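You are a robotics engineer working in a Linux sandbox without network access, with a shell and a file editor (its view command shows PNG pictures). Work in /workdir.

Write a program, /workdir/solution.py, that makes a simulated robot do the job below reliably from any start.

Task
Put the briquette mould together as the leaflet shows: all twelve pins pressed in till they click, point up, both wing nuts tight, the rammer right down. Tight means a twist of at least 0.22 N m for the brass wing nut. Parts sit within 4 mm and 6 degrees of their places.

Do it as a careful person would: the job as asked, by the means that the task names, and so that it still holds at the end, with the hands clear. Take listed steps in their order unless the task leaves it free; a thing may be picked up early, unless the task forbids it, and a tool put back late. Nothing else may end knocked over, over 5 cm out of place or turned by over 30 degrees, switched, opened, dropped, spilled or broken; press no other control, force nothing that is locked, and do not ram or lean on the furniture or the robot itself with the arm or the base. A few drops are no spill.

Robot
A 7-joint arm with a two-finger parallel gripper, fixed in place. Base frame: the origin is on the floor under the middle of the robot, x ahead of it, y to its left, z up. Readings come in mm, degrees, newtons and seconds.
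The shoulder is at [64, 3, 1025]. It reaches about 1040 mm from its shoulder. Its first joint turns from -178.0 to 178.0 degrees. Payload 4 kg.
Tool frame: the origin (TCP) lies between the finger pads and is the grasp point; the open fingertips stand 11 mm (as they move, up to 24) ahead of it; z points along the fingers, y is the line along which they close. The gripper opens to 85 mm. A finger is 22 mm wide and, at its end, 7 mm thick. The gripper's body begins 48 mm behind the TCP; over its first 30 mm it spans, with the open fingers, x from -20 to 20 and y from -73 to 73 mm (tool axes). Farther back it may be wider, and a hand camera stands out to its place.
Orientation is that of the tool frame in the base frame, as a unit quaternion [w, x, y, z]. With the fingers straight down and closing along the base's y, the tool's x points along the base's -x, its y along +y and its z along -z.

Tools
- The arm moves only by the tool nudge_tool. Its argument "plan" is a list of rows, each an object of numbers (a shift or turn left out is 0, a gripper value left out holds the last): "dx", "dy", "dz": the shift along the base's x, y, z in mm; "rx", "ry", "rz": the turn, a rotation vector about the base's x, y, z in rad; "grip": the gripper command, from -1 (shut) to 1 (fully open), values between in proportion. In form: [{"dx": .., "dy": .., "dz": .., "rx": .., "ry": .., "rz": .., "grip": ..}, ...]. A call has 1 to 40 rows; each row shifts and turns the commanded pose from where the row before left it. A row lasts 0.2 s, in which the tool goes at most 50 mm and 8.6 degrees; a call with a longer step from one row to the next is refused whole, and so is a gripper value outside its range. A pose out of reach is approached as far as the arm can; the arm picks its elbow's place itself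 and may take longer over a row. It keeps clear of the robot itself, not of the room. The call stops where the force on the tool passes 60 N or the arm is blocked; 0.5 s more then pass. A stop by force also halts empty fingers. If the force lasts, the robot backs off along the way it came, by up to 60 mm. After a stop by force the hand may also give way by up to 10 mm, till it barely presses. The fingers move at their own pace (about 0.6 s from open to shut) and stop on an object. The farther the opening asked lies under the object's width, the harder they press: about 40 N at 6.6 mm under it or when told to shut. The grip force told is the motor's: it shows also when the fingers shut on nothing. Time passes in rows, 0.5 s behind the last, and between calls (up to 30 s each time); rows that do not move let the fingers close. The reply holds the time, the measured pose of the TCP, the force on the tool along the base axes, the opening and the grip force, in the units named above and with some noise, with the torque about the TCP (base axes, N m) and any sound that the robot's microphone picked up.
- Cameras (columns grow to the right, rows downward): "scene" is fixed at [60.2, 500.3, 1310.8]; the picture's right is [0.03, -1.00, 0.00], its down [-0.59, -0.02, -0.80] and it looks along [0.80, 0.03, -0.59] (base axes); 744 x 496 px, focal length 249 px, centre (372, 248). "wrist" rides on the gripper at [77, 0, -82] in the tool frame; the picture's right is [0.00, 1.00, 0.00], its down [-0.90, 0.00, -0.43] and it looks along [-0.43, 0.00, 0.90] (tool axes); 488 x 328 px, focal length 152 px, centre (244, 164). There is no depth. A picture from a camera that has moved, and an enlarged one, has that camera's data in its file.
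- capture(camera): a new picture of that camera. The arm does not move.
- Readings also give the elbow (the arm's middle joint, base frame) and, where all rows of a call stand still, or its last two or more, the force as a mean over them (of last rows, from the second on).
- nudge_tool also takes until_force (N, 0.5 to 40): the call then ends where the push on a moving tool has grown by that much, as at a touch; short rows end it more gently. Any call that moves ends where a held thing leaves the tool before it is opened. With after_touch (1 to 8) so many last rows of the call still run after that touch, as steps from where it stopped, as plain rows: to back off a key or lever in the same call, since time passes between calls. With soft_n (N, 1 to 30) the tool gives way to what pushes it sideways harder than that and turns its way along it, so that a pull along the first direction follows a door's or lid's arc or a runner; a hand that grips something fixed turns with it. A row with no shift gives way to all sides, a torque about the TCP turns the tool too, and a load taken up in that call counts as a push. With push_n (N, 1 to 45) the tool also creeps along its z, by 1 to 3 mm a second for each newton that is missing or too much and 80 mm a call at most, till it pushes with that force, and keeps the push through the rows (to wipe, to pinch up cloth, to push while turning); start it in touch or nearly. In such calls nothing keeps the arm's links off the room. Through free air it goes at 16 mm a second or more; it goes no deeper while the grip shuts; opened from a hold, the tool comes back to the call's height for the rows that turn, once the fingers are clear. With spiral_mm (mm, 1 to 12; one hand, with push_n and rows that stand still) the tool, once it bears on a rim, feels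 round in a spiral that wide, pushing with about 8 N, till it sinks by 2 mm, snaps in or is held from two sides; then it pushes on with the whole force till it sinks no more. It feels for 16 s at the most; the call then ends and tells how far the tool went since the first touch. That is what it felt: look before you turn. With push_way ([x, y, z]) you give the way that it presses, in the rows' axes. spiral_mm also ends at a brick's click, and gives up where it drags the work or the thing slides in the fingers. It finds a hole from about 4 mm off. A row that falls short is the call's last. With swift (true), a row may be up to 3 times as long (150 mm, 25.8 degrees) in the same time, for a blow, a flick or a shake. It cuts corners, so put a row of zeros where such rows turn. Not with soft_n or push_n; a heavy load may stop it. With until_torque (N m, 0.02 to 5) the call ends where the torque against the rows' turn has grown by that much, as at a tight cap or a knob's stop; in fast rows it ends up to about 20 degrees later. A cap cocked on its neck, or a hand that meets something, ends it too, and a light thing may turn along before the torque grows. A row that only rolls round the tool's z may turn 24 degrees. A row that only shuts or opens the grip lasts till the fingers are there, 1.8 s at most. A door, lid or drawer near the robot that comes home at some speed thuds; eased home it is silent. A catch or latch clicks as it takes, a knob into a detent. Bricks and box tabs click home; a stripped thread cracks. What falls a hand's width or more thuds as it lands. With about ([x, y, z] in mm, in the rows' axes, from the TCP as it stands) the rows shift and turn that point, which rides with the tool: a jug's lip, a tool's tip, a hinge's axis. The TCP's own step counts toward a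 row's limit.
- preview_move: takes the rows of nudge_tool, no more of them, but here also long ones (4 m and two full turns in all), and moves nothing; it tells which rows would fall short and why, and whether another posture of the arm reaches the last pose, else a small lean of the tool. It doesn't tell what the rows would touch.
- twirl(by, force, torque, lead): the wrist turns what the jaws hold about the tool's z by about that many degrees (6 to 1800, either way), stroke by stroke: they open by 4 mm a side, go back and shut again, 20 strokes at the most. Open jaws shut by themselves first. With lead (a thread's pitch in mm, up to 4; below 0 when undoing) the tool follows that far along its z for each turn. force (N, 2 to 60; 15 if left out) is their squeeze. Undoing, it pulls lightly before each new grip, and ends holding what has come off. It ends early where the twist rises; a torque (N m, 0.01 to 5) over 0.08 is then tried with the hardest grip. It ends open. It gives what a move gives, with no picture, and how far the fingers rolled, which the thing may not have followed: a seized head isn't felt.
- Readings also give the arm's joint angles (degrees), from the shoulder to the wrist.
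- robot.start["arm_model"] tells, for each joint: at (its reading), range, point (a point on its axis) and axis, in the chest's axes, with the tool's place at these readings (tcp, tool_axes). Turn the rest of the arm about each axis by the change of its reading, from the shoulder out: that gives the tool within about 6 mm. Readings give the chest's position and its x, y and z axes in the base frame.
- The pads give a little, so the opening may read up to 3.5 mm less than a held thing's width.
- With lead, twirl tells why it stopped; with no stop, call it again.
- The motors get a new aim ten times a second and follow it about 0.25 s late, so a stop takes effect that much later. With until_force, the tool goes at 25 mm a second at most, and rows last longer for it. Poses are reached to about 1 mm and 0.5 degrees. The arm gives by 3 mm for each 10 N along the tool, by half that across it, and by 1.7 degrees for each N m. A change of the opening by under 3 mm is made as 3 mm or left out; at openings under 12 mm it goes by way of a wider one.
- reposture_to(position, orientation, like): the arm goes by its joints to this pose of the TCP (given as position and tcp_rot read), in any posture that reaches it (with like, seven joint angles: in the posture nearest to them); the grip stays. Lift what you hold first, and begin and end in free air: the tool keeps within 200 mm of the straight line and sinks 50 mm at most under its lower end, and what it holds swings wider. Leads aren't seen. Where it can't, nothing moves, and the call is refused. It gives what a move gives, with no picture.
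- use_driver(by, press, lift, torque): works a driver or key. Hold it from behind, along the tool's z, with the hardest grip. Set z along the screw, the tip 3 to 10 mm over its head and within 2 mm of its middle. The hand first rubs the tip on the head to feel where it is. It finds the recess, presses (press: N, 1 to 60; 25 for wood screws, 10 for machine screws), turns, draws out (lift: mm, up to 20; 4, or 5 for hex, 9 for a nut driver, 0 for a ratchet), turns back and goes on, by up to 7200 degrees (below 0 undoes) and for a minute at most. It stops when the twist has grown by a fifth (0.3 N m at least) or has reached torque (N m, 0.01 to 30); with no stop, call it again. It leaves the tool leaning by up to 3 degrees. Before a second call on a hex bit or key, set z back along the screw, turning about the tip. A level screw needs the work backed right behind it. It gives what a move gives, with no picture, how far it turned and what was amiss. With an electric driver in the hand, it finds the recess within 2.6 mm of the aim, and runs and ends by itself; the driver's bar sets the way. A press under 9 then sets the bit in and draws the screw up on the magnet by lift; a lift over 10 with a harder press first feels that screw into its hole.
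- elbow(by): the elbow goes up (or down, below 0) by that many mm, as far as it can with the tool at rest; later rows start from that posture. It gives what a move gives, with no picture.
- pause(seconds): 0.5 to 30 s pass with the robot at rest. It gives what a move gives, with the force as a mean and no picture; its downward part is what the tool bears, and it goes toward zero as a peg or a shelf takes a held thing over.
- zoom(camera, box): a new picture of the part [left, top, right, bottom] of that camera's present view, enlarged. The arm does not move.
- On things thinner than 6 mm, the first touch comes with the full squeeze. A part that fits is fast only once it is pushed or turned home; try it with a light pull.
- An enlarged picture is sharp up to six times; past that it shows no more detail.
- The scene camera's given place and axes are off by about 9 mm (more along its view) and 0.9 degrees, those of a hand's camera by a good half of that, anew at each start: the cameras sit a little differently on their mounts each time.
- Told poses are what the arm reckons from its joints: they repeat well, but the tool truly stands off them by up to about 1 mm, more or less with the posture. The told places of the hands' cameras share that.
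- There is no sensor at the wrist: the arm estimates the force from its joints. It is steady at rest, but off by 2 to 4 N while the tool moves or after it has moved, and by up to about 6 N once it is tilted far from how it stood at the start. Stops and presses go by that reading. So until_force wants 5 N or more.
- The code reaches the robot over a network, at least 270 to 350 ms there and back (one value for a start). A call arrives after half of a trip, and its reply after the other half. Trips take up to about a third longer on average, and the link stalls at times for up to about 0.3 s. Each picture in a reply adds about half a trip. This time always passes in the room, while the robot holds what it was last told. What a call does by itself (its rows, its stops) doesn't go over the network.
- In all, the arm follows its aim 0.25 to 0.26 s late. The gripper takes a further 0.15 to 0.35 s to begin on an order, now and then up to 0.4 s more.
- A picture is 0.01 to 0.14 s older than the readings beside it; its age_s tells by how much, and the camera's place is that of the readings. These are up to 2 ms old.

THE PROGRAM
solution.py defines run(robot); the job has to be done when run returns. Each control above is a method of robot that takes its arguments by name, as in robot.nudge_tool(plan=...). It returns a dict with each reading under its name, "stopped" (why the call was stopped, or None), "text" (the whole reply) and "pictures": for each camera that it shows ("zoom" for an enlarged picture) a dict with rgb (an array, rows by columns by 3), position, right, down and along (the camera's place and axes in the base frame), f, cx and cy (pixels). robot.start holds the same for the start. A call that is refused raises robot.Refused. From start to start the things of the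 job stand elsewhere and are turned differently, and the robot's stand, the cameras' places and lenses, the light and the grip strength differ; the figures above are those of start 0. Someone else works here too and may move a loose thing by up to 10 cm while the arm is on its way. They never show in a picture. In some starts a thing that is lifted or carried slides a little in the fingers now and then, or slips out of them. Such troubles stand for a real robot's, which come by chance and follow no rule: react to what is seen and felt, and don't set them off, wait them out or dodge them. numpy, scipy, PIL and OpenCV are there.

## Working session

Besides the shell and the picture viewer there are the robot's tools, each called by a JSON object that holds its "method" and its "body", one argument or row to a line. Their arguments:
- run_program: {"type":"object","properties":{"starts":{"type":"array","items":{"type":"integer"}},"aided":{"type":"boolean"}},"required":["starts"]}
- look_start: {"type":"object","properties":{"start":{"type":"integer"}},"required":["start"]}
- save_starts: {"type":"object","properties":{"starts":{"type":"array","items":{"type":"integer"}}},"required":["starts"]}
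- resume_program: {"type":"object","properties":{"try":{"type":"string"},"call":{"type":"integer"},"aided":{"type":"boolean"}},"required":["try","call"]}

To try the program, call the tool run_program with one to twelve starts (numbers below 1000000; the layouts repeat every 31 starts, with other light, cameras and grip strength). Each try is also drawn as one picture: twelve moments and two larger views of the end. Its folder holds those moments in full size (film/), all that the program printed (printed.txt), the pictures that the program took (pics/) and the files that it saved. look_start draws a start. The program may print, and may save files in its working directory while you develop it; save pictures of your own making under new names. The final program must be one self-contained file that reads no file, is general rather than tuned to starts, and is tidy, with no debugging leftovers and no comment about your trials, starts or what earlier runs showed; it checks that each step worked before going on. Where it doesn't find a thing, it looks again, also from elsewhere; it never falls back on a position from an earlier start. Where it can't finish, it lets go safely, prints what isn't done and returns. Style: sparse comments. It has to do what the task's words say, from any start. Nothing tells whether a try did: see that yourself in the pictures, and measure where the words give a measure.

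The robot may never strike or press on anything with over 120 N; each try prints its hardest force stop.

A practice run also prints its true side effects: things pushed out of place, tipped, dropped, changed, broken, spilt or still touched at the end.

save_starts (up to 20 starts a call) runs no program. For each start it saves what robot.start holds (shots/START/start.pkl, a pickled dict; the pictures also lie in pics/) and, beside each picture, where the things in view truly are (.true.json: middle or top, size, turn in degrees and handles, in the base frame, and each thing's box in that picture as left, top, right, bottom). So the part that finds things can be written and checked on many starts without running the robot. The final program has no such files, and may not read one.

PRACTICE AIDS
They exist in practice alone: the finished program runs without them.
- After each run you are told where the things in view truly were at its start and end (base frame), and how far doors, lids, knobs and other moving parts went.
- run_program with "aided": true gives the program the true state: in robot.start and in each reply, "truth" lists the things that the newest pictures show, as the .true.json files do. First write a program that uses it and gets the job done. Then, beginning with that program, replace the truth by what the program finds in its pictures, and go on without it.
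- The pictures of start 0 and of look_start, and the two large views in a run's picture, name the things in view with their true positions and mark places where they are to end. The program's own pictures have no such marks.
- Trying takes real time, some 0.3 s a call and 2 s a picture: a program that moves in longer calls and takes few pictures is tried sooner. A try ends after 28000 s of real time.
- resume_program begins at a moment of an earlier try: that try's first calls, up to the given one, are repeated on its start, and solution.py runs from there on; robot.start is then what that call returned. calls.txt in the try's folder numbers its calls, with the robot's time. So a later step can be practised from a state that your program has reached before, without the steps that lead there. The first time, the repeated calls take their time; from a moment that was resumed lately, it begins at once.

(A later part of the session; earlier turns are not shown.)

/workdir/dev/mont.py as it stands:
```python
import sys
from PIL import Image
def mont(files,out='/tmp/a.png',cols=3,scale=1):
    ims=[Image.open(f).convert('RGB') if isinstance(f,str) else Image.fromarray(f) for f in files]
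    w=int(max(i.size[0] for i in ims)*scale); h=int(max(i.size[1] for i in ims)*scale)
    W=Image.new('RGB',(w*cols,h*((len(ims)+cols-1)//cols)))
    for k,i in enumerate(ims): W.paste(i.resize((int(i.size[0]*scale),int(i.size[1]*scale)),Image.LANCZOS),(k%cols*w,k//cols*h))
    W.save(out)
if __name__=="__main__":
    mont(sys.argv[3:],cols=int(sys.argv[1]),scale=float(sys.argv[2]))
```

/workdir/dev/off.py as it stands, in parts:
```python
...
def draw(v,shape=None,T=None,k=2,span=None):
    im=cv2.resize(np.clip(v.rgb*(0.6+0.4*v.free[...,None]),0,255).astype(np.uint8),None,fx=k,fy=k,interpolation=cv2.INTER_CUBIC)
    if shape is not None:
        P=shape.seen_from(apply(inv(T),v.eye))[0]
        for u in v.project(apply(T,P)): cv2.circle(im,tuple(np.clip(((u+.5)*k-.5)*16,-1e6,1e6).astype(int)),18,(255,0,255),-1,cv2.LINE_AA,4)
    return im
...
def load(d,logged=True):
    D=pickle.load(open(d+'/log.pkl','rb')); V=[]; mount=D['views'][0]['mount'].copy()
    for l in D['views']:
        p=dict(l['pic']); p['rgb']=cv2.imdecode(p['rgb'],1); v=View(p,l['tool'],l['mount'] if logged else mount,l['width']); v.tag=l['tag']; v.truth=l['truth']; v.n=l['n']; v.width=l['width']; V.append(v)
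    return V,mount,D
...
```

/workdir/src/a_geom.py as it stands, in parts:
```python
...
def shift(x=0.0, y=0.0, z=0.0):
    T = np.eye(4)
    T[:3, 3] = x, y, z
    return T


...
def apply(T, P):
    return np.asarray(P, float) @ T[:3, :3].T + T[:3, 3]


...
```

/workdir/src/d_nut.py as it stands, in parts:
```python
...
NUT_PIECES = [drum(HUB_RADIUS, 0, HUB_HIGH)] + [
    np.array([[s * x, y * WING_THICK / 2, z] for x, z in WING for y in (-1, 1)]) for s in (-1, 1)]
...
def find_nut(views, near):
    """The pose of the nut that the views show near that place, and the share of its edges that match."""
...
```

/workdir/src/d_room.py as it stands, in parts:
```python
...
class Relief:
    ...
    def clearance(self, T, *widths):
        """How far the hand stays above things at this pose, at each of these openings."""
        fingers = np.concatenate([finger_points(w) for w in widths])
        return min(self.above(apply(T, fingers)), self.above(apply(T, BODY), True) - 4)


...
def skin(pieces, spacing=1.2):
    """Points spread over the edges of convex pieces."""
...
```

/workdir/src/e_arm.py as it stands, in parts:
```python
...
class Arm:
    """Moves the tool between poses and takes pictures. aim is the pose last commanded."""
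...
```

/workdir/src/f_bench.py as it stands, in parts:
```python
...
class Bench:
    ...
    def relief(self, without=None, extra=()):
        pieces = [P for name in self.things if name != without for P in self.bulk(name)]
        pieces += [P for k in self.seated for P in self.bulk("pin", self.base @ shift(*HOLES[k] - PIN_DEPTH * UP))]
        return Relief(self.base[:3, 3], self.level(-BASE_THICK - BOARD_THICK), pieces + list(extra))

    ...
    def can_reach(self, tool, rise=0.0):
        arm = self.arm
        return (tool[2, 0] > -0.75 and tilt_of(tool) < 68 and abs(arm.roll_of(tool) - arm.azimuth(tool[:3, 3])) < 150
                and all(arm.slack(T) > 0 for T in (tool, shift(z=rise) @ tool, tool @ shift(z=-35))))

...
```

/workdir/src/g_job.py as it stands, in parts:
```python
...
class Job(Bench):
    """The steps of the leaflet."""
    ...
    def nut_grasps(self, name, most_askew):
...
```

```bash
cd /workdir; cat src/d_nut.py; sed -n '/^def search/,/^def calibrate/p' src/b_view.py; cat dev/wrap.py | head -90; cat dev/off.py
```

```text
# A wing nut: origin under its hub, z along the thread, x through the wings.
HUB_RADIUS, HUB_HIGH, WING_THICK = 8.3, 12.2, 3.7
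WING = np.array([[7.0, 2.7], [13.8, 5.6], [20.6, 16.2], [18.8, 21.8], [12.3, 20.9], [7.0, 11.5]])
NUT_PIECES = [drum(HUB_RADIUS, 0, HUB_HIGH)] + [
    np.array([[s * x, y * WING_THICK / 2, z] for x, z in WING for y in (-1, 1)]) for s in (-1, 1)]
NUT_MIDDLE = np.array([0.0, 0.0, 11.0])
NUT = Solid(NUT_PIECES)
BULK["nut"] = NUT_PIECES


def nut_holds(points):
    """Ways to shut the fingers on a nut: the points that they would meet, the direction, and how far that is askew."""
    yield points[np.hypot(points[:, 0], points[:, 1]) < HUB_RADIUS + 0.1], np.array([0.0, 1.0, 0.0]), 0
    for askew in (0, -17, 17):
        yield points[points[:, 2] > HUB_HIGH + 1], polar(1.0, askew), abs(askew)
    for s in (-1, 1):
        along = np.array([0.517 * s, 0, 0.856])
        for askew in (0, -16, 16, -32, 32, -48, 48):
            yield points[points @ along > 15], turn(*askew * along)[:3, :3] @ [0.856 * s, 0, -0.517], abs(askew)


def brass_spots(view):
    """Labels of the patches that are yellower than the wood, and the yellowness they were cut at."""
    b = brassiness(view.rgb) * (view.free > 0)
    warm = b[(b > 0.1) & (view.rgb[..., 0] > 1.15 * view.rgb[..., 1])]
    cut = max(np.median(warm) + 0.11, 0.3) if len(warm) > 0.1 * b.size else 0.33
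    labels, _ = ndimage.label(ndimage.binary_closing(b > cut, iterations=1))
    return labels, b, cut


def with_glare(view, brass, scale):
    """Adds the small white patches that touch the brass."""
    pale = view.rgb.min(2)
    labels, count = ndimage.label((pale > 0.8 * view.rgb.max(2)) & (pale > 1.2 * np.median(pale)) & (view.free > 0))
    small = np.bincount(labels.ravel()) < 300 * scale ** 2
    touching = np.isin(np.arange(count + 1), labels[ndimage.binary_dilation(brass, iterations=3)])
    return brass | (small & touching)[labels]


def spot_nuts(view, z):
    """Places at the height z where the picture shows brass of a nut's size."""
    labels, b, cut = brass_spots(view)
    brass = with_glare(view, labels > 0, view.f / (view.eye[2] - z))
    joined = ndimage.label(ndimage.binary_dilation(brass, iterations=2))[0] * brass
    found = []
    for k, part in enumerate(ndimage.find_objects(joined), 1):
        v, u = np.nonzero(joined[part] == k)
        uv = np.c_[u + part[1].start, v + part[0].start]
        p = view.on_plane(uv.mean(0), z)
        scale = view.scale(p)
        if 90 < len(uv) / scale ** 2 < 900 and np.ptp(uv, axis=0).max() / scale < 70 and b[uv[:, 1], uv[:, 0]].max() > cut + 0.1:
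            found.append(p)
    return found


def nut_outline(view, near):
    """The patch of brass nearest to that place, and the points of its outline."""
    scale, aim = view.scale(near), view.project(near)
    brass = with_glare(view, brass_spots(view)[0] > 0, scale)
    joined = ndimage.label(ndimage.binary_dilation(brass, iterations=int(scale) + 1))[0] * brass
    big = [k for k in range(1, joined.max() + 1) if 70 < (joined == k).sum() / scale ** 2 < 1200]
    if not big:
        return None
    mask = joined == min(big, key=lambda k: norm(np.array(ndimage.center_of_mass(joined == k))[::-1] - aim))
    size = 2 * int(1.2 * scale) + 1
    mask = cv2.morphologyEx(mask.astype(np.uint8), cv2.MORPH_CLOSE, cv2.getStructuringElement(cv2.MORPH_ELLIPSE, (size, size)))
    mask = ndimage.binary_fill_holes(mask).astype(np.uint8)
    edge = np.concatenate(cv2.findContours(mask, cv2.RETR_EXTERNAL, cv2.CHAIN_APPROX_NONE)[0])[:, 0]
    edge = edge[cv2.erode(view.free, np.ones((5, 5)), borderValue=0)[edge[:, 1], edge[:, 0]] > 0]
    return (mask, edge[::len(edge) // 130 + 1].astype(float)) if len(edge) > 30 else None


def nut_hulls(view, T):
    return [cv2.convexHull(view.project(apply(T, P)).astype(np.float32))[:, 0] for P in NUT_PIECES]


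def outline_errors(view, edge, T):
    distances = []
    for hull in nut_hulls(view, T):
        side = np.roll(hull, -1, 0) - hull
        n = side[:, ::-1] * [1, -1] / (norm(side, axis=1)[:, None] + 1e-9)
        distances.append((edge @ n.T - (hull * n).sum(1)).max(1))
    return (np.min(distances, 0) + 0.5) / view.scale(T[:3, 3])


def overlap(view, mask, T):
    drawn = np.zeros_like(mask)
    for hull in nut_hulls(view, T):
        cv2.fillConvexPoly(drawn, np.clip(hull, -9e3, 9e3).astype(np.int32), 1)
    drawn[view.free == 0] = 0
    return np.count_nonzero(drawn & mask) / max(np.count_nonzero(drawn | mask), 1)


def match_outlines(seen, T0):
    middle, x = T0 @ shift(*NUT_MIDDLE), np.zeros(6)

    def errors(y):
        T = moved(middle, y) @ shift(*-NUT_MIDDLE)
        return np.concatenate([outline_errors(v, edge, T) for v, (_, edge) in seen])
    for width in (9, 4, 2, 1.2):
        x = descend(errors, 1.0, (30, 30, 30, 60, 60, 60), x, width, 3)
    return moved(middle, x) @ shift(*-NUT_MIDDLE)


def find_nut(views, near):
    """The pose of the nut that the views show near that place, and the share of its edges that match."""
    seen, best = [(v, o) for v in views if (o := nut_outline(v, near))], (None, 0.0)
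    for some in [seen] + [seen[:k] + seen[k + 1:] for k in range(len(seen))]:
        if len(some) > 1 and best[1] < 0.7:
            best = max(best, fit_nut_outlines(views, some, near), key=lambda found: found[1])
    return best


def fit_nut_outlines(views, seen, near):
    A, rhs = 1e-4 * np.eye(3), 1e-4 * np.asarray(near)
    for v, (mask, _) in seen:
        ray = v.on_plane(ndimage.center_of_mass(mask)[::-1], near[2]) - v.eye
        across = np.eye(3) - np.outer(ray, ray) / (ray @ ray)
        A, rhs = A + across, rhs + across @ v.eye
    middle = np.linalg.solve(A, rhs)
    guesses = [stand(middle, yaw) @ turn(x=tip) @ turn(z=roll) @ shift(*-NUT_MIDDLE) for yaw in range(0, 360, 20)
               for tip, roll in ((0, 0), (90, 0), (90, 30), (90, -30), (90, 65), (90, -65), (55, 0), (125, 0), (180, 0))]
    guesses.sort(key=lambda T: -sum(overlap(v, mask, T) for v, (mask, _) in seen))
    fits = [fit(views, NUT, match_outlines(seen, T), (5, 5, 5, 20, 20, 20), (2, 1.5, 1, 0.7)) for T in guesses[:7]]
    return max(fits, key=lambda found: found[1])


def search(views, shape, centre, half, step=2.0, count=3, apart=40):
    """Likely poses, best first and with their scores, of a part that stands at the height of centre."""
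    plans = [v.plan(np.asarray(centre) + shape.level * UP, half, step) for v in views]
    field, P = np.mean([edge_field(rgb, valid, shape.tint) for rgb, valid, _ in plans], 0), plans[0][2]
    flat = (abs(shape.P[:, 2] - shape.level) < 1) & (shape.kind < shape.NEAR)
    at, out = shape.P[flat] @ [1, 1j, 0] / step, shape.out[flat] @ [1, 1j, 0]
    r, yaws, scores = int(abs(at).max()) + 2, np.arange(0, shape.period, 5.0), []
    for w in np.exp(1j * np.radians(yaws)):
        kernel = np.zeros((2 * r + 1, 2 * r + 1), complex)
        np.add.at(kernel, (np.rint((at * w).imag + r).astype(int), np.rint((at * w).real + r).astype(int)),
                  (out * w) ** (1 if shape.tint else 2) / len(at))
        scores.append(sum(cv2.filter2D(part(field).astype(np.float32), -1, part(kernel).astype(np.float32),
                                       borderType=cv2.BORDER_CONSTANT) for part in (np.real, np.imag)))
    best, which = np.max(scores, 0), np.argmax(scores, 0)
    return [(stand(P[k] - shape.level * UP, yaws[which[k]]), float(best[k])) for k in peaks(best, int(apart / step), count)]


def calibrate(views, shape, T0, mount):
# ---- dev only
import pickle,traceback
np.set_printoptions(precision=1,suppress=True,linewidth=200)
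LOG=[];TXT=[];STATE={}
def note(*a): TXT.append('[%d %.0f] '%(Spy.n,Spy.t)+' '.join(str(np.round(x,2)) if isinstance(x,(float,np.ndarray)) else str(x) for x in a))
class Spy:
    n=0;t=0;truth=None;calls=[]
    def __init__(s,rb): s.rb=rb; s.start=rb.start; s.Refused=rb.Refused; Spy.truth=rb.start.get('truth')
    def __getattr__(s,name):
        def f(**kw):
            r=getattr(s.rb,name)(**kw); Spy.n+=1; Spy.t=r.get('time_s',Spy.t); Spy.truth=r.get('truth',Spy.truth)
            Spy.calls.append((Spy.n,name,kw,{k:v for k,v in r.items() if k!='pictures'})); return r
        return f
_vi=View.__init__
_look=Arm.look
def look(s,*a,**k):
    keep={}
    def vi(v,pic,*b,**c): keep['pic']=pic; _vi(v,pic,*b,**c)
    View.__init__=vi; v=_look(s,*a,**k); View.__init__=_vi
    import sys; fr=sys._getframe(1); tag=STATE.pop('tag',None) or fr.f_code.co_name+'/'+fr.f_back.f_code.co_name
    p=dict(keep['pic']); p['rgb']=cv2.imencode('.png',p['rgb'])[1]
    LOG.append(dict(n=Spy.n,tag=tag,pic=p,tool=v.tool,width=s.width,mount=s.mount.copy(),truth=Spy.truth)); STATE['mount']=s.mount
    return v
Arm.look=look
def pp(T): return '%s y%.1f l%.1f'%(T[:3,3].round(1),yaw_of(T),lean_of(T))
def truth(name,near=None,r=60): return [(t['centre'],t['yaw'],t['tilt']) for t in Spy.truth or [] if name in t['name'] and (near is None or gap(t['centre'],near)<r)]
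def guarded(body,robot):
    try: body(Spy(robot))
    except Exception: note(traceback.format_exc()); print(traceback.format_exc()[-250:])
    finally:
        pickle.dump(dict(views=LOG,calls=Spy.calls,state=STATE),open('log.pkl','wb')); open('notes.txt','w').write('\n'.join(TXT)+'\n')
import copy,base64
def checkpoint(j,label):
    a={k:v for k,v in j.arm.__dict__.items() if k not in('robot','run')}; a['reply']={k:v for k,v in a['reply'].items() if k not in('pictures','truth')}
    a['wide']=dict(a['wide'],rgb=a['wide']['rgb'][:,:,:1]*0)
    STATE.setdefault('cp',{})[label]=(Spy.n,copy.deepcopy((a,{k:v for k,v in j.__dict__.items() if k not in('robot','arm')}))); note('== checkpoint',label)
def restore(robot):
    import zlib
    n,(a,d)=pickle.loads(zlib.decompress(base64.b64decode(RESUME))); j=Job.__new__(Job); j.__dict__.update(d); j.robot=robot; j.__dict__.setdefault('tried',[])
    j.arm=Arm.__new__(Arm); j.arm.__dict__.update(a); j.arm.robot=robot; j.arm.wide['rgb']=np.repeat(a['wide']['rgb'],3,2); Spy.n=n; return j
# offline helpers: loads the sources, turns old logs into Views
import sys,glob,pickle,numpy as np,cv2
sys.path.insert(0,'/workdir/dev')
from mont import mont
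np.set_printoptions(precision=2,suppress=True,linewidth=200)
for _f in sorted(glob.glob('/workdir/src/[a-y]_*.py')): exec(compile(open(_f).read(),_f,'exec'))
M0=shift(77,0,-82); M0[:3,:3]=Rotation.from_matrix([[0,-0.9028,-0.430],[1,0,0],[0,-0.430,0.9028]]).as_matrix()
def oldviews(f):
    L=pickle.load(open(f,'rb')); mount=M0.copy(); out=[]
    for l in L:
        v=View(l['pic']); tool=v.told@inv(M0); b=tool[:3,3]-l['r']['position']; out.append((l,tool,b))
    b=np.mean([o[2] for o in out],0); V=[]
    for l,tool,_ in out:
        tool[:3,3]-=b; v=View(l['pic'],tool,mount,l['r']['gripper_width']); v.tag=l['tag']; v.truth=l['z'].get('truth'); V.append(v)
    return V,mount
def draw(v,shape=None,T=None,k=2,span=None):
    im=cv2.resize(np.clip(v.rgb*(0.6+0.4*v.free[...,None]),0,255).astype(np.uint8),None,fx=k,fy=k,interpolation=cv2.INTER_CUBIC)
    if shape is not None:
        P=shape.seen_from(apply(inv(T),v.eye))[0]
        for u in v.project(apply(T,P)): cv2.circle(im,tuple(np.clip(((u+.5)*k-.5)*16,-1e6,1e6).astype(int)),18,(255,0,255),-1,cv2.LINE_AA,4)
    return im
def ortho(v,T,half,ppm=4,grid=10):
    g=(np.arange(int(2*half*ppm))+.5)/ppm-half; U,W=np.meshgrid(g,-g)
    o=np.clip(v.sample(v.rgb,v.project(apply(T,np.stack([U,W,0*U],-1)))),0,255).astype(np.uint8).copy()
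    for a in range(-int(half)//grid*grid,int(half)+1,grid):
        for b in range(-int(half)//grid*grid,int(half)+1,grid): cv2.circle(o,(int((a+half)*ppm),int((half-b)*ppm)),2 if a%(5*grid)==0 and b%(5*grid)==0 else 1,(255,0,255),-1)
    return o
def tr(v,name): return [t for t in v.truth if name in t['name']]
def pp(T): return '%s yaw %.1f lean %.1f'%(T[:3,3].round(2),yaw_of(T),lean_of(T))
def load(d,logged=True):
    D=pickle.load(open(d+'/log.pkl','rb')); V=[]; mount=D['views'][0]['mount'].copy()
    for l in D['views']:
        p=dict(l['pic']); p['rgb']=cv2.imdecode(p['rgb'],1); v=View(p,l['tool'],l['mount'] if logged else mount,l['width']); v.tag=l['tag']; v.truth=l['truth']; v.n=l['n']; v.width=l['width']; V.append(v)
    return V,mount,D
SURVEY=['runs/009_start%d'%s for s in (0,2,3,5,6,8,9,11,14,16,17,19)]
def survey(d):
    V,mount,D=load(d,False); C=[v for v in V if v.tag=='cal']; T=D['state']['B']; sh=base_shape()
    T,q=calibrate(C,sh,T,mount); dz=D['state']['touch']-tip_ahead(0)-T[2,3]; mount[2,3]-=dz; T[2,3]+=dz
    C+=[v for v in V if v.tag in('over','area','rack')][:4]; T,q=calibrate(C,sh,T,mount)
    dz=D['state']['touch']-tip_ahead(0)-T[2,3]; mount[2,3]-=dz; T[2,3]+=dz
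    G={}
    for v in V: G.setdefault(v.tag,[]).append(v)
    return G,T,q
def tpose(v,name,z=747):
    t=tr(v,name)[0]; return stand(t['centre'][:2]+[z],t['yaw'])
def note(*a): print('   ',*[np.round(x,1) if isinstance(x,(float,np.ndarray)) else x for x in a])
def truth(*a): return ''
def fakejob(d):
    G,B,q=survey(d); j=Job.__new__(Job); a=j.arm=Arm.__new__(Arm); a.shoulder=np.array([60,0,1025.]); a.aim=down(B[:3,3]+[0,0,150],45); a.mount=M0
    j.things={'base':B,'board':B@shift(0,60,-20),'rack':B@shift(-233.7,-4.8,65)}; j.seated=list(range(12)); j.fitted=set(); j.held=None; j.lost_at={}; j.put_off={}; j.tried=[]
    for n in ('lifter','barrel','rammer'):
        v=G[n][0]; j.things[n]=fit(G[n],Job.SHAPES[n],search([v],Job.SHAPES[n],tpose(v,n)[:3,3],110)[0][0],FREE,(8,5,3,1.5,1))[0]
    return j,G
```

```bash
cd /workdir; tail -n 22 runs/027_start11/notes.txt | cut -c1-220; ls runs/027_start11; cat /tmp/k1.py; cat dev/rep.py; python dev/rep.py runs/027_start14
```

```text
[385 822] slip on barrel 30 0.31 [1.3, -0.1, -4.6] [([467.0, 354.0, 839.0], -45.0, 1)]
[386 822] held barrel [-0.2 -0.  -0.1 -0.3  0.2 -0.2] 0.7 [466.9 353.5 801.2] y135.0 l0.4 [([467.0, 354.0, 839.0], -45.0, 1)]
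[388 826] slip on barrel 0 0.9 [0.5, 0.0, -2.3] [([467.0, 354.0, 810.0], -45.0, 0)]
[394 838] seat barrel [ 0.4  0.8  2.4 -0.   0.  -0.3] 0.6 [([467.0, 354.0, 809.0], -45.0, 0)]
[394 838] == checkpoint 7
[400 854] nut nut 0 [709.6  82.3 755.4] 0.88 ('[373.8 -23.7 -11.6] y-107.6 l89.8', array([-0.3,  0.9,  0. ])) []
[400 854] upright (10, np.float64(-7.5), 24, 66) -4.73
[402 860] check nut 0 [ 0.3  0.3 -0.  -0.   0.  -0.1] 0.72
[404 865] take nut 0 [-0.3  0.9  0.9 -0.   0.1 -0.1] tilt 23.95 width 9.53 10.4 [1.7, -0.3, 0.9] []
[406 867] held nut 0 [0. 0. 0. 0. 0. 0.] 0.0 [715.1  73.1 777. ] y-152.6 l89.9 []
[409 877] SABOTAGE nut 0 27 36 [190.2 -47.9  -1.2]
[409 877] DROP nut 0 [568.8 160.4 797.7] left the tool [([662.0, 29.0, 755.0], 151.0, 90)]
[409 877] SNAG the nut 0 slipped from the fingers
[412 885] unwound 480 [18.6, 23.6, 2.2, 76.4, -1.0, 79.8, 1.3]
[420 901] nut nut 0 [579.9 170.4 752.6] 0.91 ('[209.5 -49.2 -19.5] y165.6 l0.5', array([-0.,  0.,  1.])) []
[422 909] check nut 0 [ 0.  -0.2 -0.   0.   0.  -0.2] 0.93
[424 914] take nut 0 [ 0.4 -0.2  0.6  0.4  0.2  0.1] tilt 0.0 width 16.6 16.8 [1.3, 1.9, -1.5] []
[426 920] DROP nut 0 [548.3 242.2 883. ] stopped in row 20: the held thing left the tool; the commanded pose is now the measured one []
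[426 920] SNAG the nut 0 slipped from the fingers
[435 937] nut nut 0 [538.5 256.4 752.6] 0.84 ('[127.5 -19.9  -5.9] y-101.6 l123.1', array([-0. ,  0.8, -0.6])) []
[435 937] upright None inf
[435 937] flat None inf
calls.txt
film
film.png
log.pkl
notes.txt
pics
printed.txt
solution.py
exec(open('/workdir/dev/off.py').read())
import time,os
class Stop(Exception): pass
def mk(d):
    f='/tmp/fj_'+d.split('/')[-1]+'.pkl'
    if os.path.exists(f):
        th=pickle.load(open(f,'rb')); j=Job.__new__(Job); a=j.arm=Arm.__new__(Arm); a.shoulder=np.array([60,0,1025.]); a.aim=down(th['base'][:3,3]+[0,0,150],45); a.mount=M0
        j.things=th; j.seated=list(range(12)); j.fitted=set(); j.held=None; j.lost_at={}; j.put_off={}; j.tried=[]
        return j
    j,G=fakejob(d); pickle.dump(j.things,open(f,'wb')); return j
if __name__=='__main__':
  for d in SURVEY:
    j=mk(d); print(d, 'r',gap(j.base[:3,3],j.arm.shoulder).round())
    j.follow_base=lambda:None; j.locate=lambda n:j.things[n]
    def take(name,g,shape): raise Stop()
    j.take=take
    for n,f in (('lifter',j.fit_lifter),('barrel',j.fit_barrel),('rammer',j.fit_rammer)):
        t=time.time()
        try: f()
        except Stop: pass
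        except Trouble as e: print('   FAIL',n,e)
        if n=='lifter': j.things[n]=j.base.copy()
        if n=='barrel': j.things[n]=j.base@shift(z=4.5)
        print('      t %.1f'%(time.time()-t))
# rep.py RUN... : the unusual events and the end state
import sys,pickle,re,numpy as np
for d in sys.argv[1:]:
    print('=====',d); L=open(d+'/notes.txt').read().split('\n')
    for l in L:
        if re.search(r'SNAG|DROP|SABOT|Trace|Error|home|measure pin|right pin',l): print(l[:170])
    cp=[re.match(r'\[(\d+) (\d+)\] == checkpoint (\d+)',l) for l in L]; print('steps',' '.join('%s:%s'%(m[3],m[1]) for m in cp if m))
    print(' | '.join(re.sub(r'\[\d+ \d+\] tighten ','',l).split('[(')[0].replace('  ',' ')[:60] for l in L if '] tighten' in l))
    print('stud',[l.split()[3:5] for l in L if '] stud' in l],'slip',[l.split()[6] for l in L if '] slip on' in l],'knob',[l.split()[3] for l in L if '] knob' in l],'ins',sum('] in ' in l for l in L))
    D=pickle.load(open(d+'/log.pkl','rb')); last={}
    for n,name,kw,r in D['calls']:
        for t in r.get('truth') or []:
            if 'nut' in t['name'] and t['centre'][2]>840: last[(round(t['centre'][0]/40),round(t['centre'][1]/40))]=(n,t['centre'])
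    print('nuts',list(last.values()),'max force',max(np.linalg.norm(c[3].get('force',0)) for c in D['calls']).round(),'heard',{str(c[3].get('heard'))[:40] for c in D['calls']})
===== runs/027_start14
[172 371] SABOTAGE pin 9 11 29 [-122.7  -18.9   16.3]
[172 371] DROP pin 9 [330.1 458.2 864.2] left the tool [([398.0, 403.0, 795.0], -41.0, 0), ([465.0, 403.0, 795.0], -49.0, 1), ([416.0, 389.0, 794.0], -45.0, 0), ([446.0, 
[172 371] SNAG the pin 9 slipped from the fingers
[187 399] measure pin False [(0.28, array([-110.,  -10.,    4.]), 86)] [([346.0, 459.0, 772.0], 22.0, 86)]
[193 412] measure pin False [(-0.02, array([-109.,  -10.,    5.]), 85)] [([346.0, 459.0, 772.0], 22.0, 86)]
[207 441] measure pin False [(0.36, array([-110.,  -10.,    5.]), 85)] [([346.0, 459.0, 772.0], 22.0, 86)]
[213 455] measure pin False [(0.29, array([-110.,  -10.,    4.]), 85)] [([346.0, 459.0, 772.0], 22.0, 86)]
[213 455] right pin pin 0 1230 None
[213 455] right pin pin 0 1230 (6, np.float64(-7.9), 90, array([-415.,   28.,  -15.]))
[229 501] measure pin False [(0.39, array([-390.,   -5.,  -15.]), 90)] [([152.0, 661.0, 753.0], -8.0, 90)]
[229 501] right pin pin 0 1150 (48, np.float64(-6.4), 0, array([-404.,    9.,  -21.]))
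[269 599] SABOTAGE lifter 9 24 [121.5 -13.  109.3]
[269 599] DROP lifter [434.2 293.1 917.2] left the tool [([521.0, 254.0, 779.0], -104.0, 8)]
[269 599] SNAG the lifter slipped from the fingers
[495 1148] SABOTAGE nut 1 17 41 [ 32.8  87.7 109.1]
[495 1148] DROP nut 1 [516.6 427.1 903.1] left the tool [([488.0, 332.0, 859.0], -7.0, 0)]
[495 1148] SNAG the nut 1 slipped from the fingers
[513 1184] SABOTAGE nut 1 2 25 [64.5 73.6 60.6]
[513 1184] DROP nut 1 [533.5 398.6 857.5] left the tool [([488.0, 332.0, 859.0], -7.0, 0)]
[513 1184] SNAG the nut 1 slipped from the fingers
[531 1226] SABOTAGE nut 1 16 28 [149.6 -36.8  84.4]
[531 1226] DROP nut 1 [527.8 258.4 874.7] left the tool [([488.0, 332.0, 859.0], -7.0, 0)]
[531 1226] SNAG the nut 1 slipped from the fingers
steps 0:3 1:20 2:26 3:32 4:252 5:295 6:315 7:343 8:445 9:658 10:676 11:706 12:723 13:747
[5.5 7.1] 17.2 []  | [-0.  1.1 1.4] 16.4  | [8.2 9.3] 20.4  | [8.2 9.3] 20.0 [] 
stud [['-6.14', 'True'], ['-4.73', 'True']] slip ['0.18', '-0.55', '0.5', '3.43'] knob ['0.5'] ins 12
nuts [(748, [487.0, 332.0, 858.0])] max force 8.0 heard {'thud', 'None', 'snap'}
```

```bash
cd /workdir; cp -r src /tmp/src_bak5; cat > /tmp/m1.py <<'E'
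exec(open('/workdir/dev/off.py').read())
V,mount,D=load('runs/027_start11')
mont([draw(v,k=1) for v in V[-4:]],cols=4,scale=0.8)
D=pickle.load(open('runs/027_start14/log.pkl','rb'))
last={}
for n,name,kw,r in D['calls']:
    P=[t for t in r.get('truth') or [] if 'pin' in t['name'] and t['centre'][2]>785 and t['centre'][2]<800 and t['tilt']<3 and abs(t['centre'][0]-430)<50 and abs(t['centre'][1]-390)<50]
    if P and n%7==0: print(n,sorted(int(t['centre'][2]) for t in P))
print(P or D['calls'][300][3].get('truth'))
E
python /tmp/m1.py | cut -c1-600 | tail -22
```

```text
602 [793, 793, 793, 793, 794, 794, 794, 794, 794, 795, 795, 796]
609 [793, 793, 793, 793, 794, 794, 794, 794, 794, 795, 795, 796]
616 [793, 793, 793, 793, 794, 794, 794, 794, 794, 795, 795, 796]
623 [793, 793, 793, 793, 794, 794, 794, 794, 794, 795, 795, 796]
630 [793, 793, 793, 793, 794, 794, 794, 794, 794, 795, 795, 796]
637 [793, 793, 793, 793, 794, 794, 794, 794, 794, 795, 795, 796]
644 [793, 793, 793, 793, 794, 794, 794, 794, 794, 795, 795, 796]
651 [793, 793, 793, 793, 794, 794, 794, 794, 794, 795, 795, 796]
658 [793, 793, 793, 793, 794, 794, 794, 794, 794, 795, 795, 796]
665 [793, 793, 793, 793, 794, 794, 794, 794, 794, 795, 795, 796]
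672 [793, 793, 793, 793, 794, 794, 794, 794, 794, 795, 795, 796]
679 [793, 793, 793, 793, 794, 794, 794, 794, 794, 795, 795, 796]
686 [793, 793, 793, 793, 794, 794, 794, 794, 794, 795, 795, 796]
693 [793, 793, 793, 793, 794, 794, 794, 794, 794, 795, 795, 796]
700 [793, 793, 793, 793, 794, 794, 794, 794, 794, 795, 795, 796]
707 [793, 793, 793, 793, 794, 794, 794, 794, 794, 795, 795, 796]
714 [793, 793, 793, 793, 794, 794, 794, 794, 794, 795, 795, 796]
721 [793, 793, 793, 793, 793, 794, 794, 794, 794, 795, 795, 796]
728 [793, 793, 793, 793, 793, 794, 794, 794, 794, 795, 795, 796]
735 [793, 793, 793, 793, 793, 794, 794, 794, 794, 795, 795, 796]
742 [793, 793, 793, 793, 793, 793, 794, 794, 794, 795, 795, 796]
[{'name': 'core pin', 'centre': [397.0, 403.0, 795.0], 'size': [12.0, 12.0, 85.0], 'yaw': -41.0, 'tilt': 0, 'foot_top_z': [752.0, 837.0]}, {'name': 'core pin', 'centre': [465.0, 402.0, 795.0], 'size': [12.0, 12.0, 85.0], 'yaw': -49.0, 'tilt': 0, 'foot_top_z': [753.0, 838.0]}, {'name': 'core pin', 'centre': [416.0, 389.0, 794.0], 'size': [12.0, 12.0, 85.0], 'yaw': -45.0, 'tilt': 0, 'foot_top_z': [751.0, 836.0]}, {'name': 'core pin', 'centre': [446.0, 388.0, 793.0], 'size': [12.0, 12.0, 85.0], 'yaw': -44.0, 'tilt': 0, 'foot_top_z': [751.0, 836.0]}, {'name': 'core pin', 'centre': [397.0, 375.0, 7
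```

View /tmp/a.png

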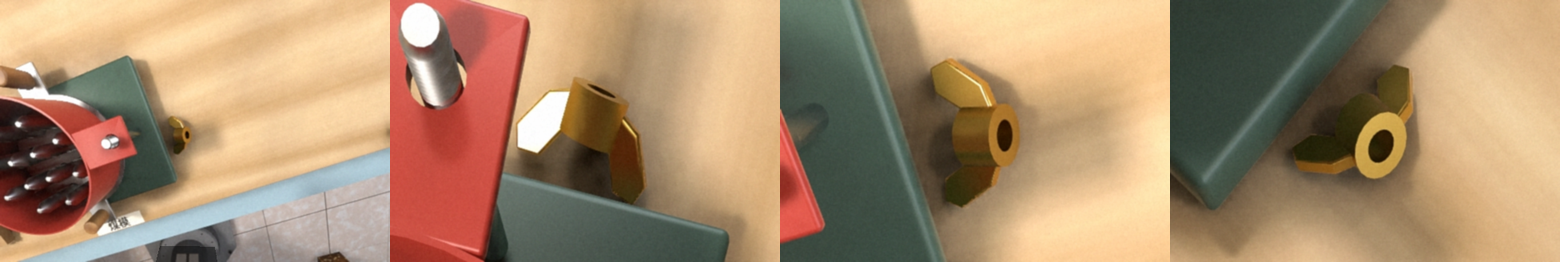

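```bash
cd /workdir; cat > /tmp/m2.py <<'E'
import pickle,sys,numpy as np
for d in sys.argv[1:]:
    D=pickle.load(open(d+'/log.pkl','rb')); B=D['state']['cp']['3'][1][1]['things']['base']; last=None; print(d,'base z',B[2,3].round(1))
    for n,name,kw,r in D['calls']:
        P=[t for t in r.get('truth') or [] if 'pin' in t['name'] and 785<t['centre'][2]<812 and t['tilt']<4 and np.hypot(*(np.array(t['centre'][:2])-B[:2,3]))<48]
        s=''.join('%d'%min(9,t['centre'][2]-790) for t in P)
        if len(P)>=11 and s!=last: print(' ',n,s,end=';'); last=s
    print()
E
python /tmp/m2.py runs/027_start14 runs/026_start{3,6,7,8,9} | cut -c1-700; grep -e '] in ' -e '] push' runs/027_start14/notes.txt | cut -c1-150 | head -30
```

```text
runs/027_start14 base z 766.4
  161 55439446344;  162 55433446344;  218 55434446344;  249 554344467344;  250 554344464344;  358 554334464344;  379 554344464344;  380 554334464344;  442 554334464334;  721 554334464333;  742 554333464333;
runs/026_start3 base z 766.7
  218 44434348443;  219 44434344443;  220 44434345443;  263 444374345443;  264 444334345443;  398 444334335343;  402 444334345343;  403 444334335343;  416 443334335343;  417 444334335343;  418 443334335333;  422 443334335343;  423 443334335333;  448 343334335333;  559 343333335333;  563 343334335333;  564 343333335333;
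runs/026_start6 base z 767.1
  161 43444444443;  162 43443444443;  163 43444444443;  173 434444445444;  174 434444444443;  260 434444434443;  309 434434434443;  310 434444434443;  311 434434434443;  314 433434434443;  331 433434434433;  402 333434434433;  406 333333434433;  407 333434434433;  410 333334434433;  411 433434434433;  412 333333434433;  426 333333434333;  452 333333334333;  533 333333333333;
runs/026_start7 base z 766.4
  161 33448434434;  162 33444434434;  173 344444346434;  174 334444344434;  310 334344344434;  441 334343344434;  446 334343334434;
runs/026_start8 base z 766.5
  181 54448443454;  182 54444443454;  183 54445443454;  193 544454438454;  194 544454434454;  215 534454434454;  505 534354434454;  509 534454434454;  510 534354434454;  621 534354334454;  718 534354334453;  719 533354334453;  720 533353334453;
runs/026_start9 base z 766.1
  161 43445444343;  162 43444444343;  173 434444444343;  174 434444443343;  347 434344443343;  352 434444443343;  353 434344433343;  442 434343433343;  470 434333433343;  471 434343433343;  472 434333433343;  487 433333433343;  491 434333433343;  492 433333433343;  518 433333433333;  519 433333433343;  520 433333433333;  537 333333433333;
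[41 96] in 0 0.39 snap [1.0, 2.4, -7.7]
[42 98] push  [ 1.3  0.9 -0.3 -0.1 -0.4  0.3] [14.  15.1 64. ] [-0.5, 0.9, -1.3]
[53 120] in 1 4.6  [1.1, -2.7, 0.1]
[54 122] push snap [ 0.7  0.5 -0.2 -0.  -0.   0.1] [-13.4  14.   66.2] [-1.2, 0.3, -6.6]
[65 145] in 2 0.5 snap [-0.6, 0.0, -6.9]
[66 147] push  [ 0.5  0.2  0.1  0.  -0.3 -0.1] [-13.  -12.9  64.4] [0.2, -0.3, -1.7]
[77 171] in 3 1.1 snap [0.9, -0.1, -6.4]
[78 173] push  [ 0.2  1.2 -0.1  0.2  0.  -0.1] [ 12.6 -12.5  64.4] [1.0, 0.1, -2.8]
[89 194] in 6 0.5 snap [-0.3, 1.1, -6.2]
[90 196] push  [ 0.9  1.2 -0.1  0.6 -0.4  0.1] [-15.6  38.4  63.3] [-1.1, 1.2, 0.6]
[101 220] in 5 4.5  [-0.6, 1.8, -0.7]
[102 221] push snap [ 0.3  0.5 -0.2  0.2 -0.3 -0.4] [15.2 37.  65.7] [-1.4, 1.5, -5.3]
[113 244] in 7 1.2 snap [0.9, 0.1, -7.3]
[114 246] push  [-0.2  0.8  0.   0.6  0.1 -0.1] [-38.2  15.8  65. ] [-1.9, 0.7, -0.8]
[125 272] in 4 2.2  [1.0, 1.9, -4.3]
[126 274] push snap [ 0.6  0.1 -0.   0.2 -0.3  0.2] [37.6 15.6 65.9] [0.6, 0.2, -0.1]
[137 296] in 8 3.9  [1.2, 0.3, 1.0]
[138 298] push snap [-0.2  0.3 -0.2 -0.2 -0.   0.1] [-37.6 -15.8  66.3] [0.2, 1.1, -6.7]
[149 325] in 11 2.0 snap [-0.8, -1.1, -6.4]
[150 327] push  [ 0.4  0.2 -0.1  0.3 -0.1  0.2] [ 37.1 -15.1  65.7] [-0.9, -0.3, 0.0]
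[161 350] in 9 4.8  [0.3, -1.0, 1.6]
[162 352] push snap [ 0.4  0.6 -0.3  0.3 -0.7 -0. ] [-15.4 -36.9  64.4] [-1.7, -0.3, 3.6]
[249 564] in 10 8.51  [0.8, -0.9, -0.4]
[250 566] push snap [ 0.4  1.3 -0.3  0.6 -0.1 -0.1] [ 14.7 -36.1  70.4] [0.5, 1.0, 0.1]
```

```bash
cd /workdir; cat > /tmp/m3.py <<'E'
exec(open('/tmp/k1.py').read().split("if __name__")[0])
def jobat(d,cp):
    V,mount,D=load(d); n,(a,dd)=D['state']['cp'][cp]; j=Job.__new__(Job); j.__dict__.update(dd); j.arm=Arm.__new__(Arm); j.arm.__dict__.update(a); j.tried=[]
    return j,V
if __name__=='__main__':
  j,V=jobat('runs/027_start11','7')
  T,sh=find_nut(V[-3:],np.array([538.5,256.4,752.6])); j.things['nut 0']=T; print(inv(j.base)@T,list(j.things))
  G=j.nut_grasps('nut 0',50); R=j.relief('nut 0'); print(len(G))
  for g in G:
    t=inv(j.base)@g.tool; print(round(g.width),round(g.cost,1),t[:3,3].round(),t[:3,2],t[:3,1],j.can_reach(g.tool,30),[round(float(R.clearance(g.tool@shift(z=-b),*w)),1) for b,w in ((0,(g.width,g.opening)),(15,(g.opening,)),(35,(g.opening,)))]) if t[0,2]<-0.3 and t[0,0]<0 else 0
E
python /tmp/m3.py | cut -c1-200 | head -60
```

```text
[[ -0.2   -0.54  -0.82 127.54]
 [ -0.98   0.1    0.18 -19.9 ]
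 [ -0.02   0.84  -0.55  -5.9 ]
 [  0.     0.     0.     1.  ]] ['base', 'board', 'rammer', 'rack', 'lifter', 'nut 0', 'nut 1', 'barrel']
10
```

```bash
cd /workdir; cat > /tmp/m4.py <<'E'
exec(open('/tmp/m3.py').read().split("if __name__")[0])
j,V=jobat('runs/027_start11','7')
T,sh=find_nut(V[-3:],np.array([538.5,256.4,752.6])); j.things['nut 0']=T
G=j.nut_grasps('nut 0',50); R=j.relief('nut 0'); print(len(G))
for g in G:
    t=inv(j.base)@g.tool; print(round(g.width),round(g.cost,1),t[:3,3].round(),t[:3,2],t[:3,1],j.can_reach(g.tool,30),[round(float(R.clearance(g.tool@shift(z=-b),*w)),1) for b,w in ((0,(g.width,g.opening)),(15,(g.opening,)),(35,(g.opening,)))])
P=apply(inv(j.base)@T,skin(NUT_PIECES)); print(P.min(0),P.max(0))
E
python /tmp/m4.py | cut -c1-200 | head -60
```

```text
Traceback (most recent call last):
  File "/tmp/m4.py", line 1, in <module>
    exec(open('/tmp/m3.py').read().split("if __name__")[0])
    ~~~~^^^^^^^^^^^^^^^^^^^^^^^^^^^^^^^^^^^^^^^^^^^^^^^^^^^
  File "<string>", line 1
    exec(open('/tmp/k1.py').read().split("
                                         ^
SyntaxError: unterminated string literal (detected at line 1)
```

```bash
cd /workdir; cat >> dev/off.py <<'E'
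import time,os
class Stop(Exception): pass
def jobat(d,cp):
    V,mount,D=load(d); n,(a,dd)=D['state']['cp'][cp]; j=Job.__new__(Job); j.__dict__.update(dd); j.arm=Arm.__new__(Arm); j.arm.__dict__.update(a); j.tried=[]
    return j,V
E
sed -i "1s/.*/exec(open('\/workdir\/dev\/off.py').read())/" /tmp/m4.py; python /tmp/m4.py | cut -c1-200 | head -60
```

```text
10
41 -5.9 [122. -19.   4.] [-0.1   0.04 -0.99] [-0.2  -0.98 -0.02] True [-16.7, -1.8, 32.6]
41 -6.6 [120. -19.   4.] [ 0.    0.01 -1.  ] [-0.2  -0.98 -0.02] True [-20.6, -5.6, 14.4]
41 -5.2 [120. -19.   7.] [ 0.11 -0.01 -0.99] [-0.2  -0.98 -0.02] True [-22.2, -7.3, 12.6]
41 -4.1 [120. -19.   6.] [ 0.21 -0.03 -0.98] [-0.2  -0.98 -0.02] True [-29.4, -21.6, -15.3]
41 -4.0 [118. -18.   5.] [ 0.31 -0.05 -0.95] [-0.2  -0.98 -0.02] True [-49.8, -38.3, -26.2]
41 -4.0 [118. -18.   5.] [ 0.31 -0.05 -0.95] [0.2  0.98 0.02] True [-49.8, -38.3, -26.2]
41 -4.1 [120. -19.   6.] [ 0.21 -0.03 -0.98] [0.2  0.98 0.02] True [-29.4, -21.6, -15.3]
41 -5.2 [120. -19.   7.] [ 0.11 -0.01 -0.99] [0.2  0.98 0.02] True [-22.2, -7.3, 12.6]
41 -6.6 [120. -19.   4.] [ 0.    0.01 -1.  ] [0.2  0.98 0.02] True [-22.4, -7.4, 12.6]
41 -5.9 [122. -19.   4.] [-0.1   0.04 -0.99] [0.2  0.98 0.02] True [-17.0, -2.1, 17.8]
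[104.92 -37.32 -19.63] [132.3    3.31   1.06]
```

```bash
cd /workdir; cat dev/ed.py; cat src/a_geom.py | sed -n 1,101p; grep -n "seated" src/*.py | cut -c1-140
```

```text
def sub(f,a,b):
    f='/workdir/src/'+[x for x in __import__('os').listdir('/workdir/src') if x.startswith(f)][0]
    s=open(f).read(); assert s.count(a)==1,(f,s.count(a),a); open(f,'w').write(s.replace(a,b))
def cut(f,a,z,b):
    """replaces from a up to (not including) z"""
    f='/workdir/src/'+[x for x in __import__('os').listdir('/workdir/src') if x.startswith(f)][0]
    s=open(f).read(); assert s.count(a)==1,(f,s.count(a),a); i=s.index(a); k=s.index(z,i+1) if z else len(s); open(f,'w').write(s[:i]+b+s[k:])
"""Assembles the briquette mould: pins, lifter, barrel, wing nuts, rammer. Units: mm, degrees, N."""
from functools import lru_cache

import cv2
import numpy as np
from numpy.linalg import inv, norm
from scipy import ndimage
from scipy.spatial import ConvexHull
from scipy.spatial.transform import Rotation

UP = np.array([0.0, 0.0, 1.0])


class Trouble(Exception):
    """A step could not be done."""


class Snag(Trouble):
    """Something went wrong that is worth another try."""


# ---------------------------------------------------------------- poses (4 x 4)

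def shift(x=0.0, y=0.0, z=0.0):
    T = np.eye(4)
    T[:3, 3] = x, y, z
    return T


def turn(x=0.0, y=0.0, z=0.0):
    T = np.eye(4)
    T[:3, :3] = Rotation.from_rotvec([x, y, z], degrees=True).as_matrix()
    return T


def stand(p, yaw=0.0):
    return shift(*p) @ turn(z=yaw)


def down(p, yaw, tilt=0.0):
    """Tool pointing down, its x toward yaw, leaning so that it points that way by tilt."""
    return stand(p, yaw) @ turn(y=-tilt) @ turn(x=180)


def apply(T, P):
    return np.asarray(P, float) @ T[:3, :3].T + T[:3, 3]


def moved(T, x):
    """T shifted by x[:3] and turned by x[3:] about its own origin, in the outer axes."""
    M = turn(*x[3:6]) @ T
    M[:3, 3] = T[:3, 3] + x[:3]
    return M


def between(A, B):
    return np.r_[B[:3, 3] - A[:3, 3], Rotation.from_matrix(B[:3, :3] @ A[:3, :3].T).as_rotvec(degrees=True)]


def heading(v):
    return float(np.degrees(np.arctan2(v[1], v[0])))


def yaw_of(T):
    return heading(T[:, 0])


def lean_of(T):
    return float(np.degrees(np.arccos(np.clip(T[2, 2], -1, 1))))


def wrap(a, period=360.0):
    return (a + period / 2) % period - period / 2


def polar(r, a, z=0.0):
    a = np.radians(a)
    return np.stack(np.broadcast_arrays(r * np.cos(a), r * np.sin(a), z), -1)


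def gap(a, b):
    return norm(np.asarray(a)[..., :2] - np.asarray(b)[..., :2], axis=-1)


def box(xs, ys, zs):
    return np.array([[x, y, z] for x in xs for y in ys for z in zs], float)


def drum(r, z0, z1, at=(0, 0)):
    return np.concatenate([polar(r, np.arange(0, 360, 18), z) for z in (z0, z1)]) + np.r_[at[:2], 0]


def disc(r):
    return np.concatenate([polar(s, np.arange(0, 360, 10)) for s in np.arange(r, 0, -10)])


def tip_ahead(width):
    """How far the fingertips stand ahead of the TCP at this opening."""
    return float(np.sqrt(57.15 ** 2 - (width / 2 - 4.9) ** 2) - 32.5)


src/f_bench.py:9:        self.seated, self.fitted = [], set()
src/f_bench.py:28:        pieces += [P for k in self.seated for P in self.bulk("pin", self.base @ shift(*HOLES[k] - PIN_DEPTH * UP))]
src/f_bench.py:286:            last, (T, share) = T, fit([view], base_shape(self.seated, "barrel" in self.fitted), T, (0.5, 0.5, 0.05, 0.02,
src/g_job.py:167:        known += [self.base @ shift(*HOLES[k] - PIN_DEPTH * UP) for k in self.seated]
src/g_job.py:205:        return len(self.loose_pins()) + len(self.seated) < len(HOLES)
src/g_job.py:274:                self.put_off[name] = len(self.seated)
src/g_job.py:326:            self.seated.append(k)
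src/g_job.py:339:            self.seated.append(k)
src/g_job.py:342:        return k in self.seated
src/g_job.py:354:            for free in set(range(len(HOLES))) - set(self.seated):
src/g_job.py:359:        if k in self.seated:
src/g_job.py:377:        return min((name for name in self.loose_pins() if self.put_off.get(name) != len(self.seated)), key=rank, default=No
```

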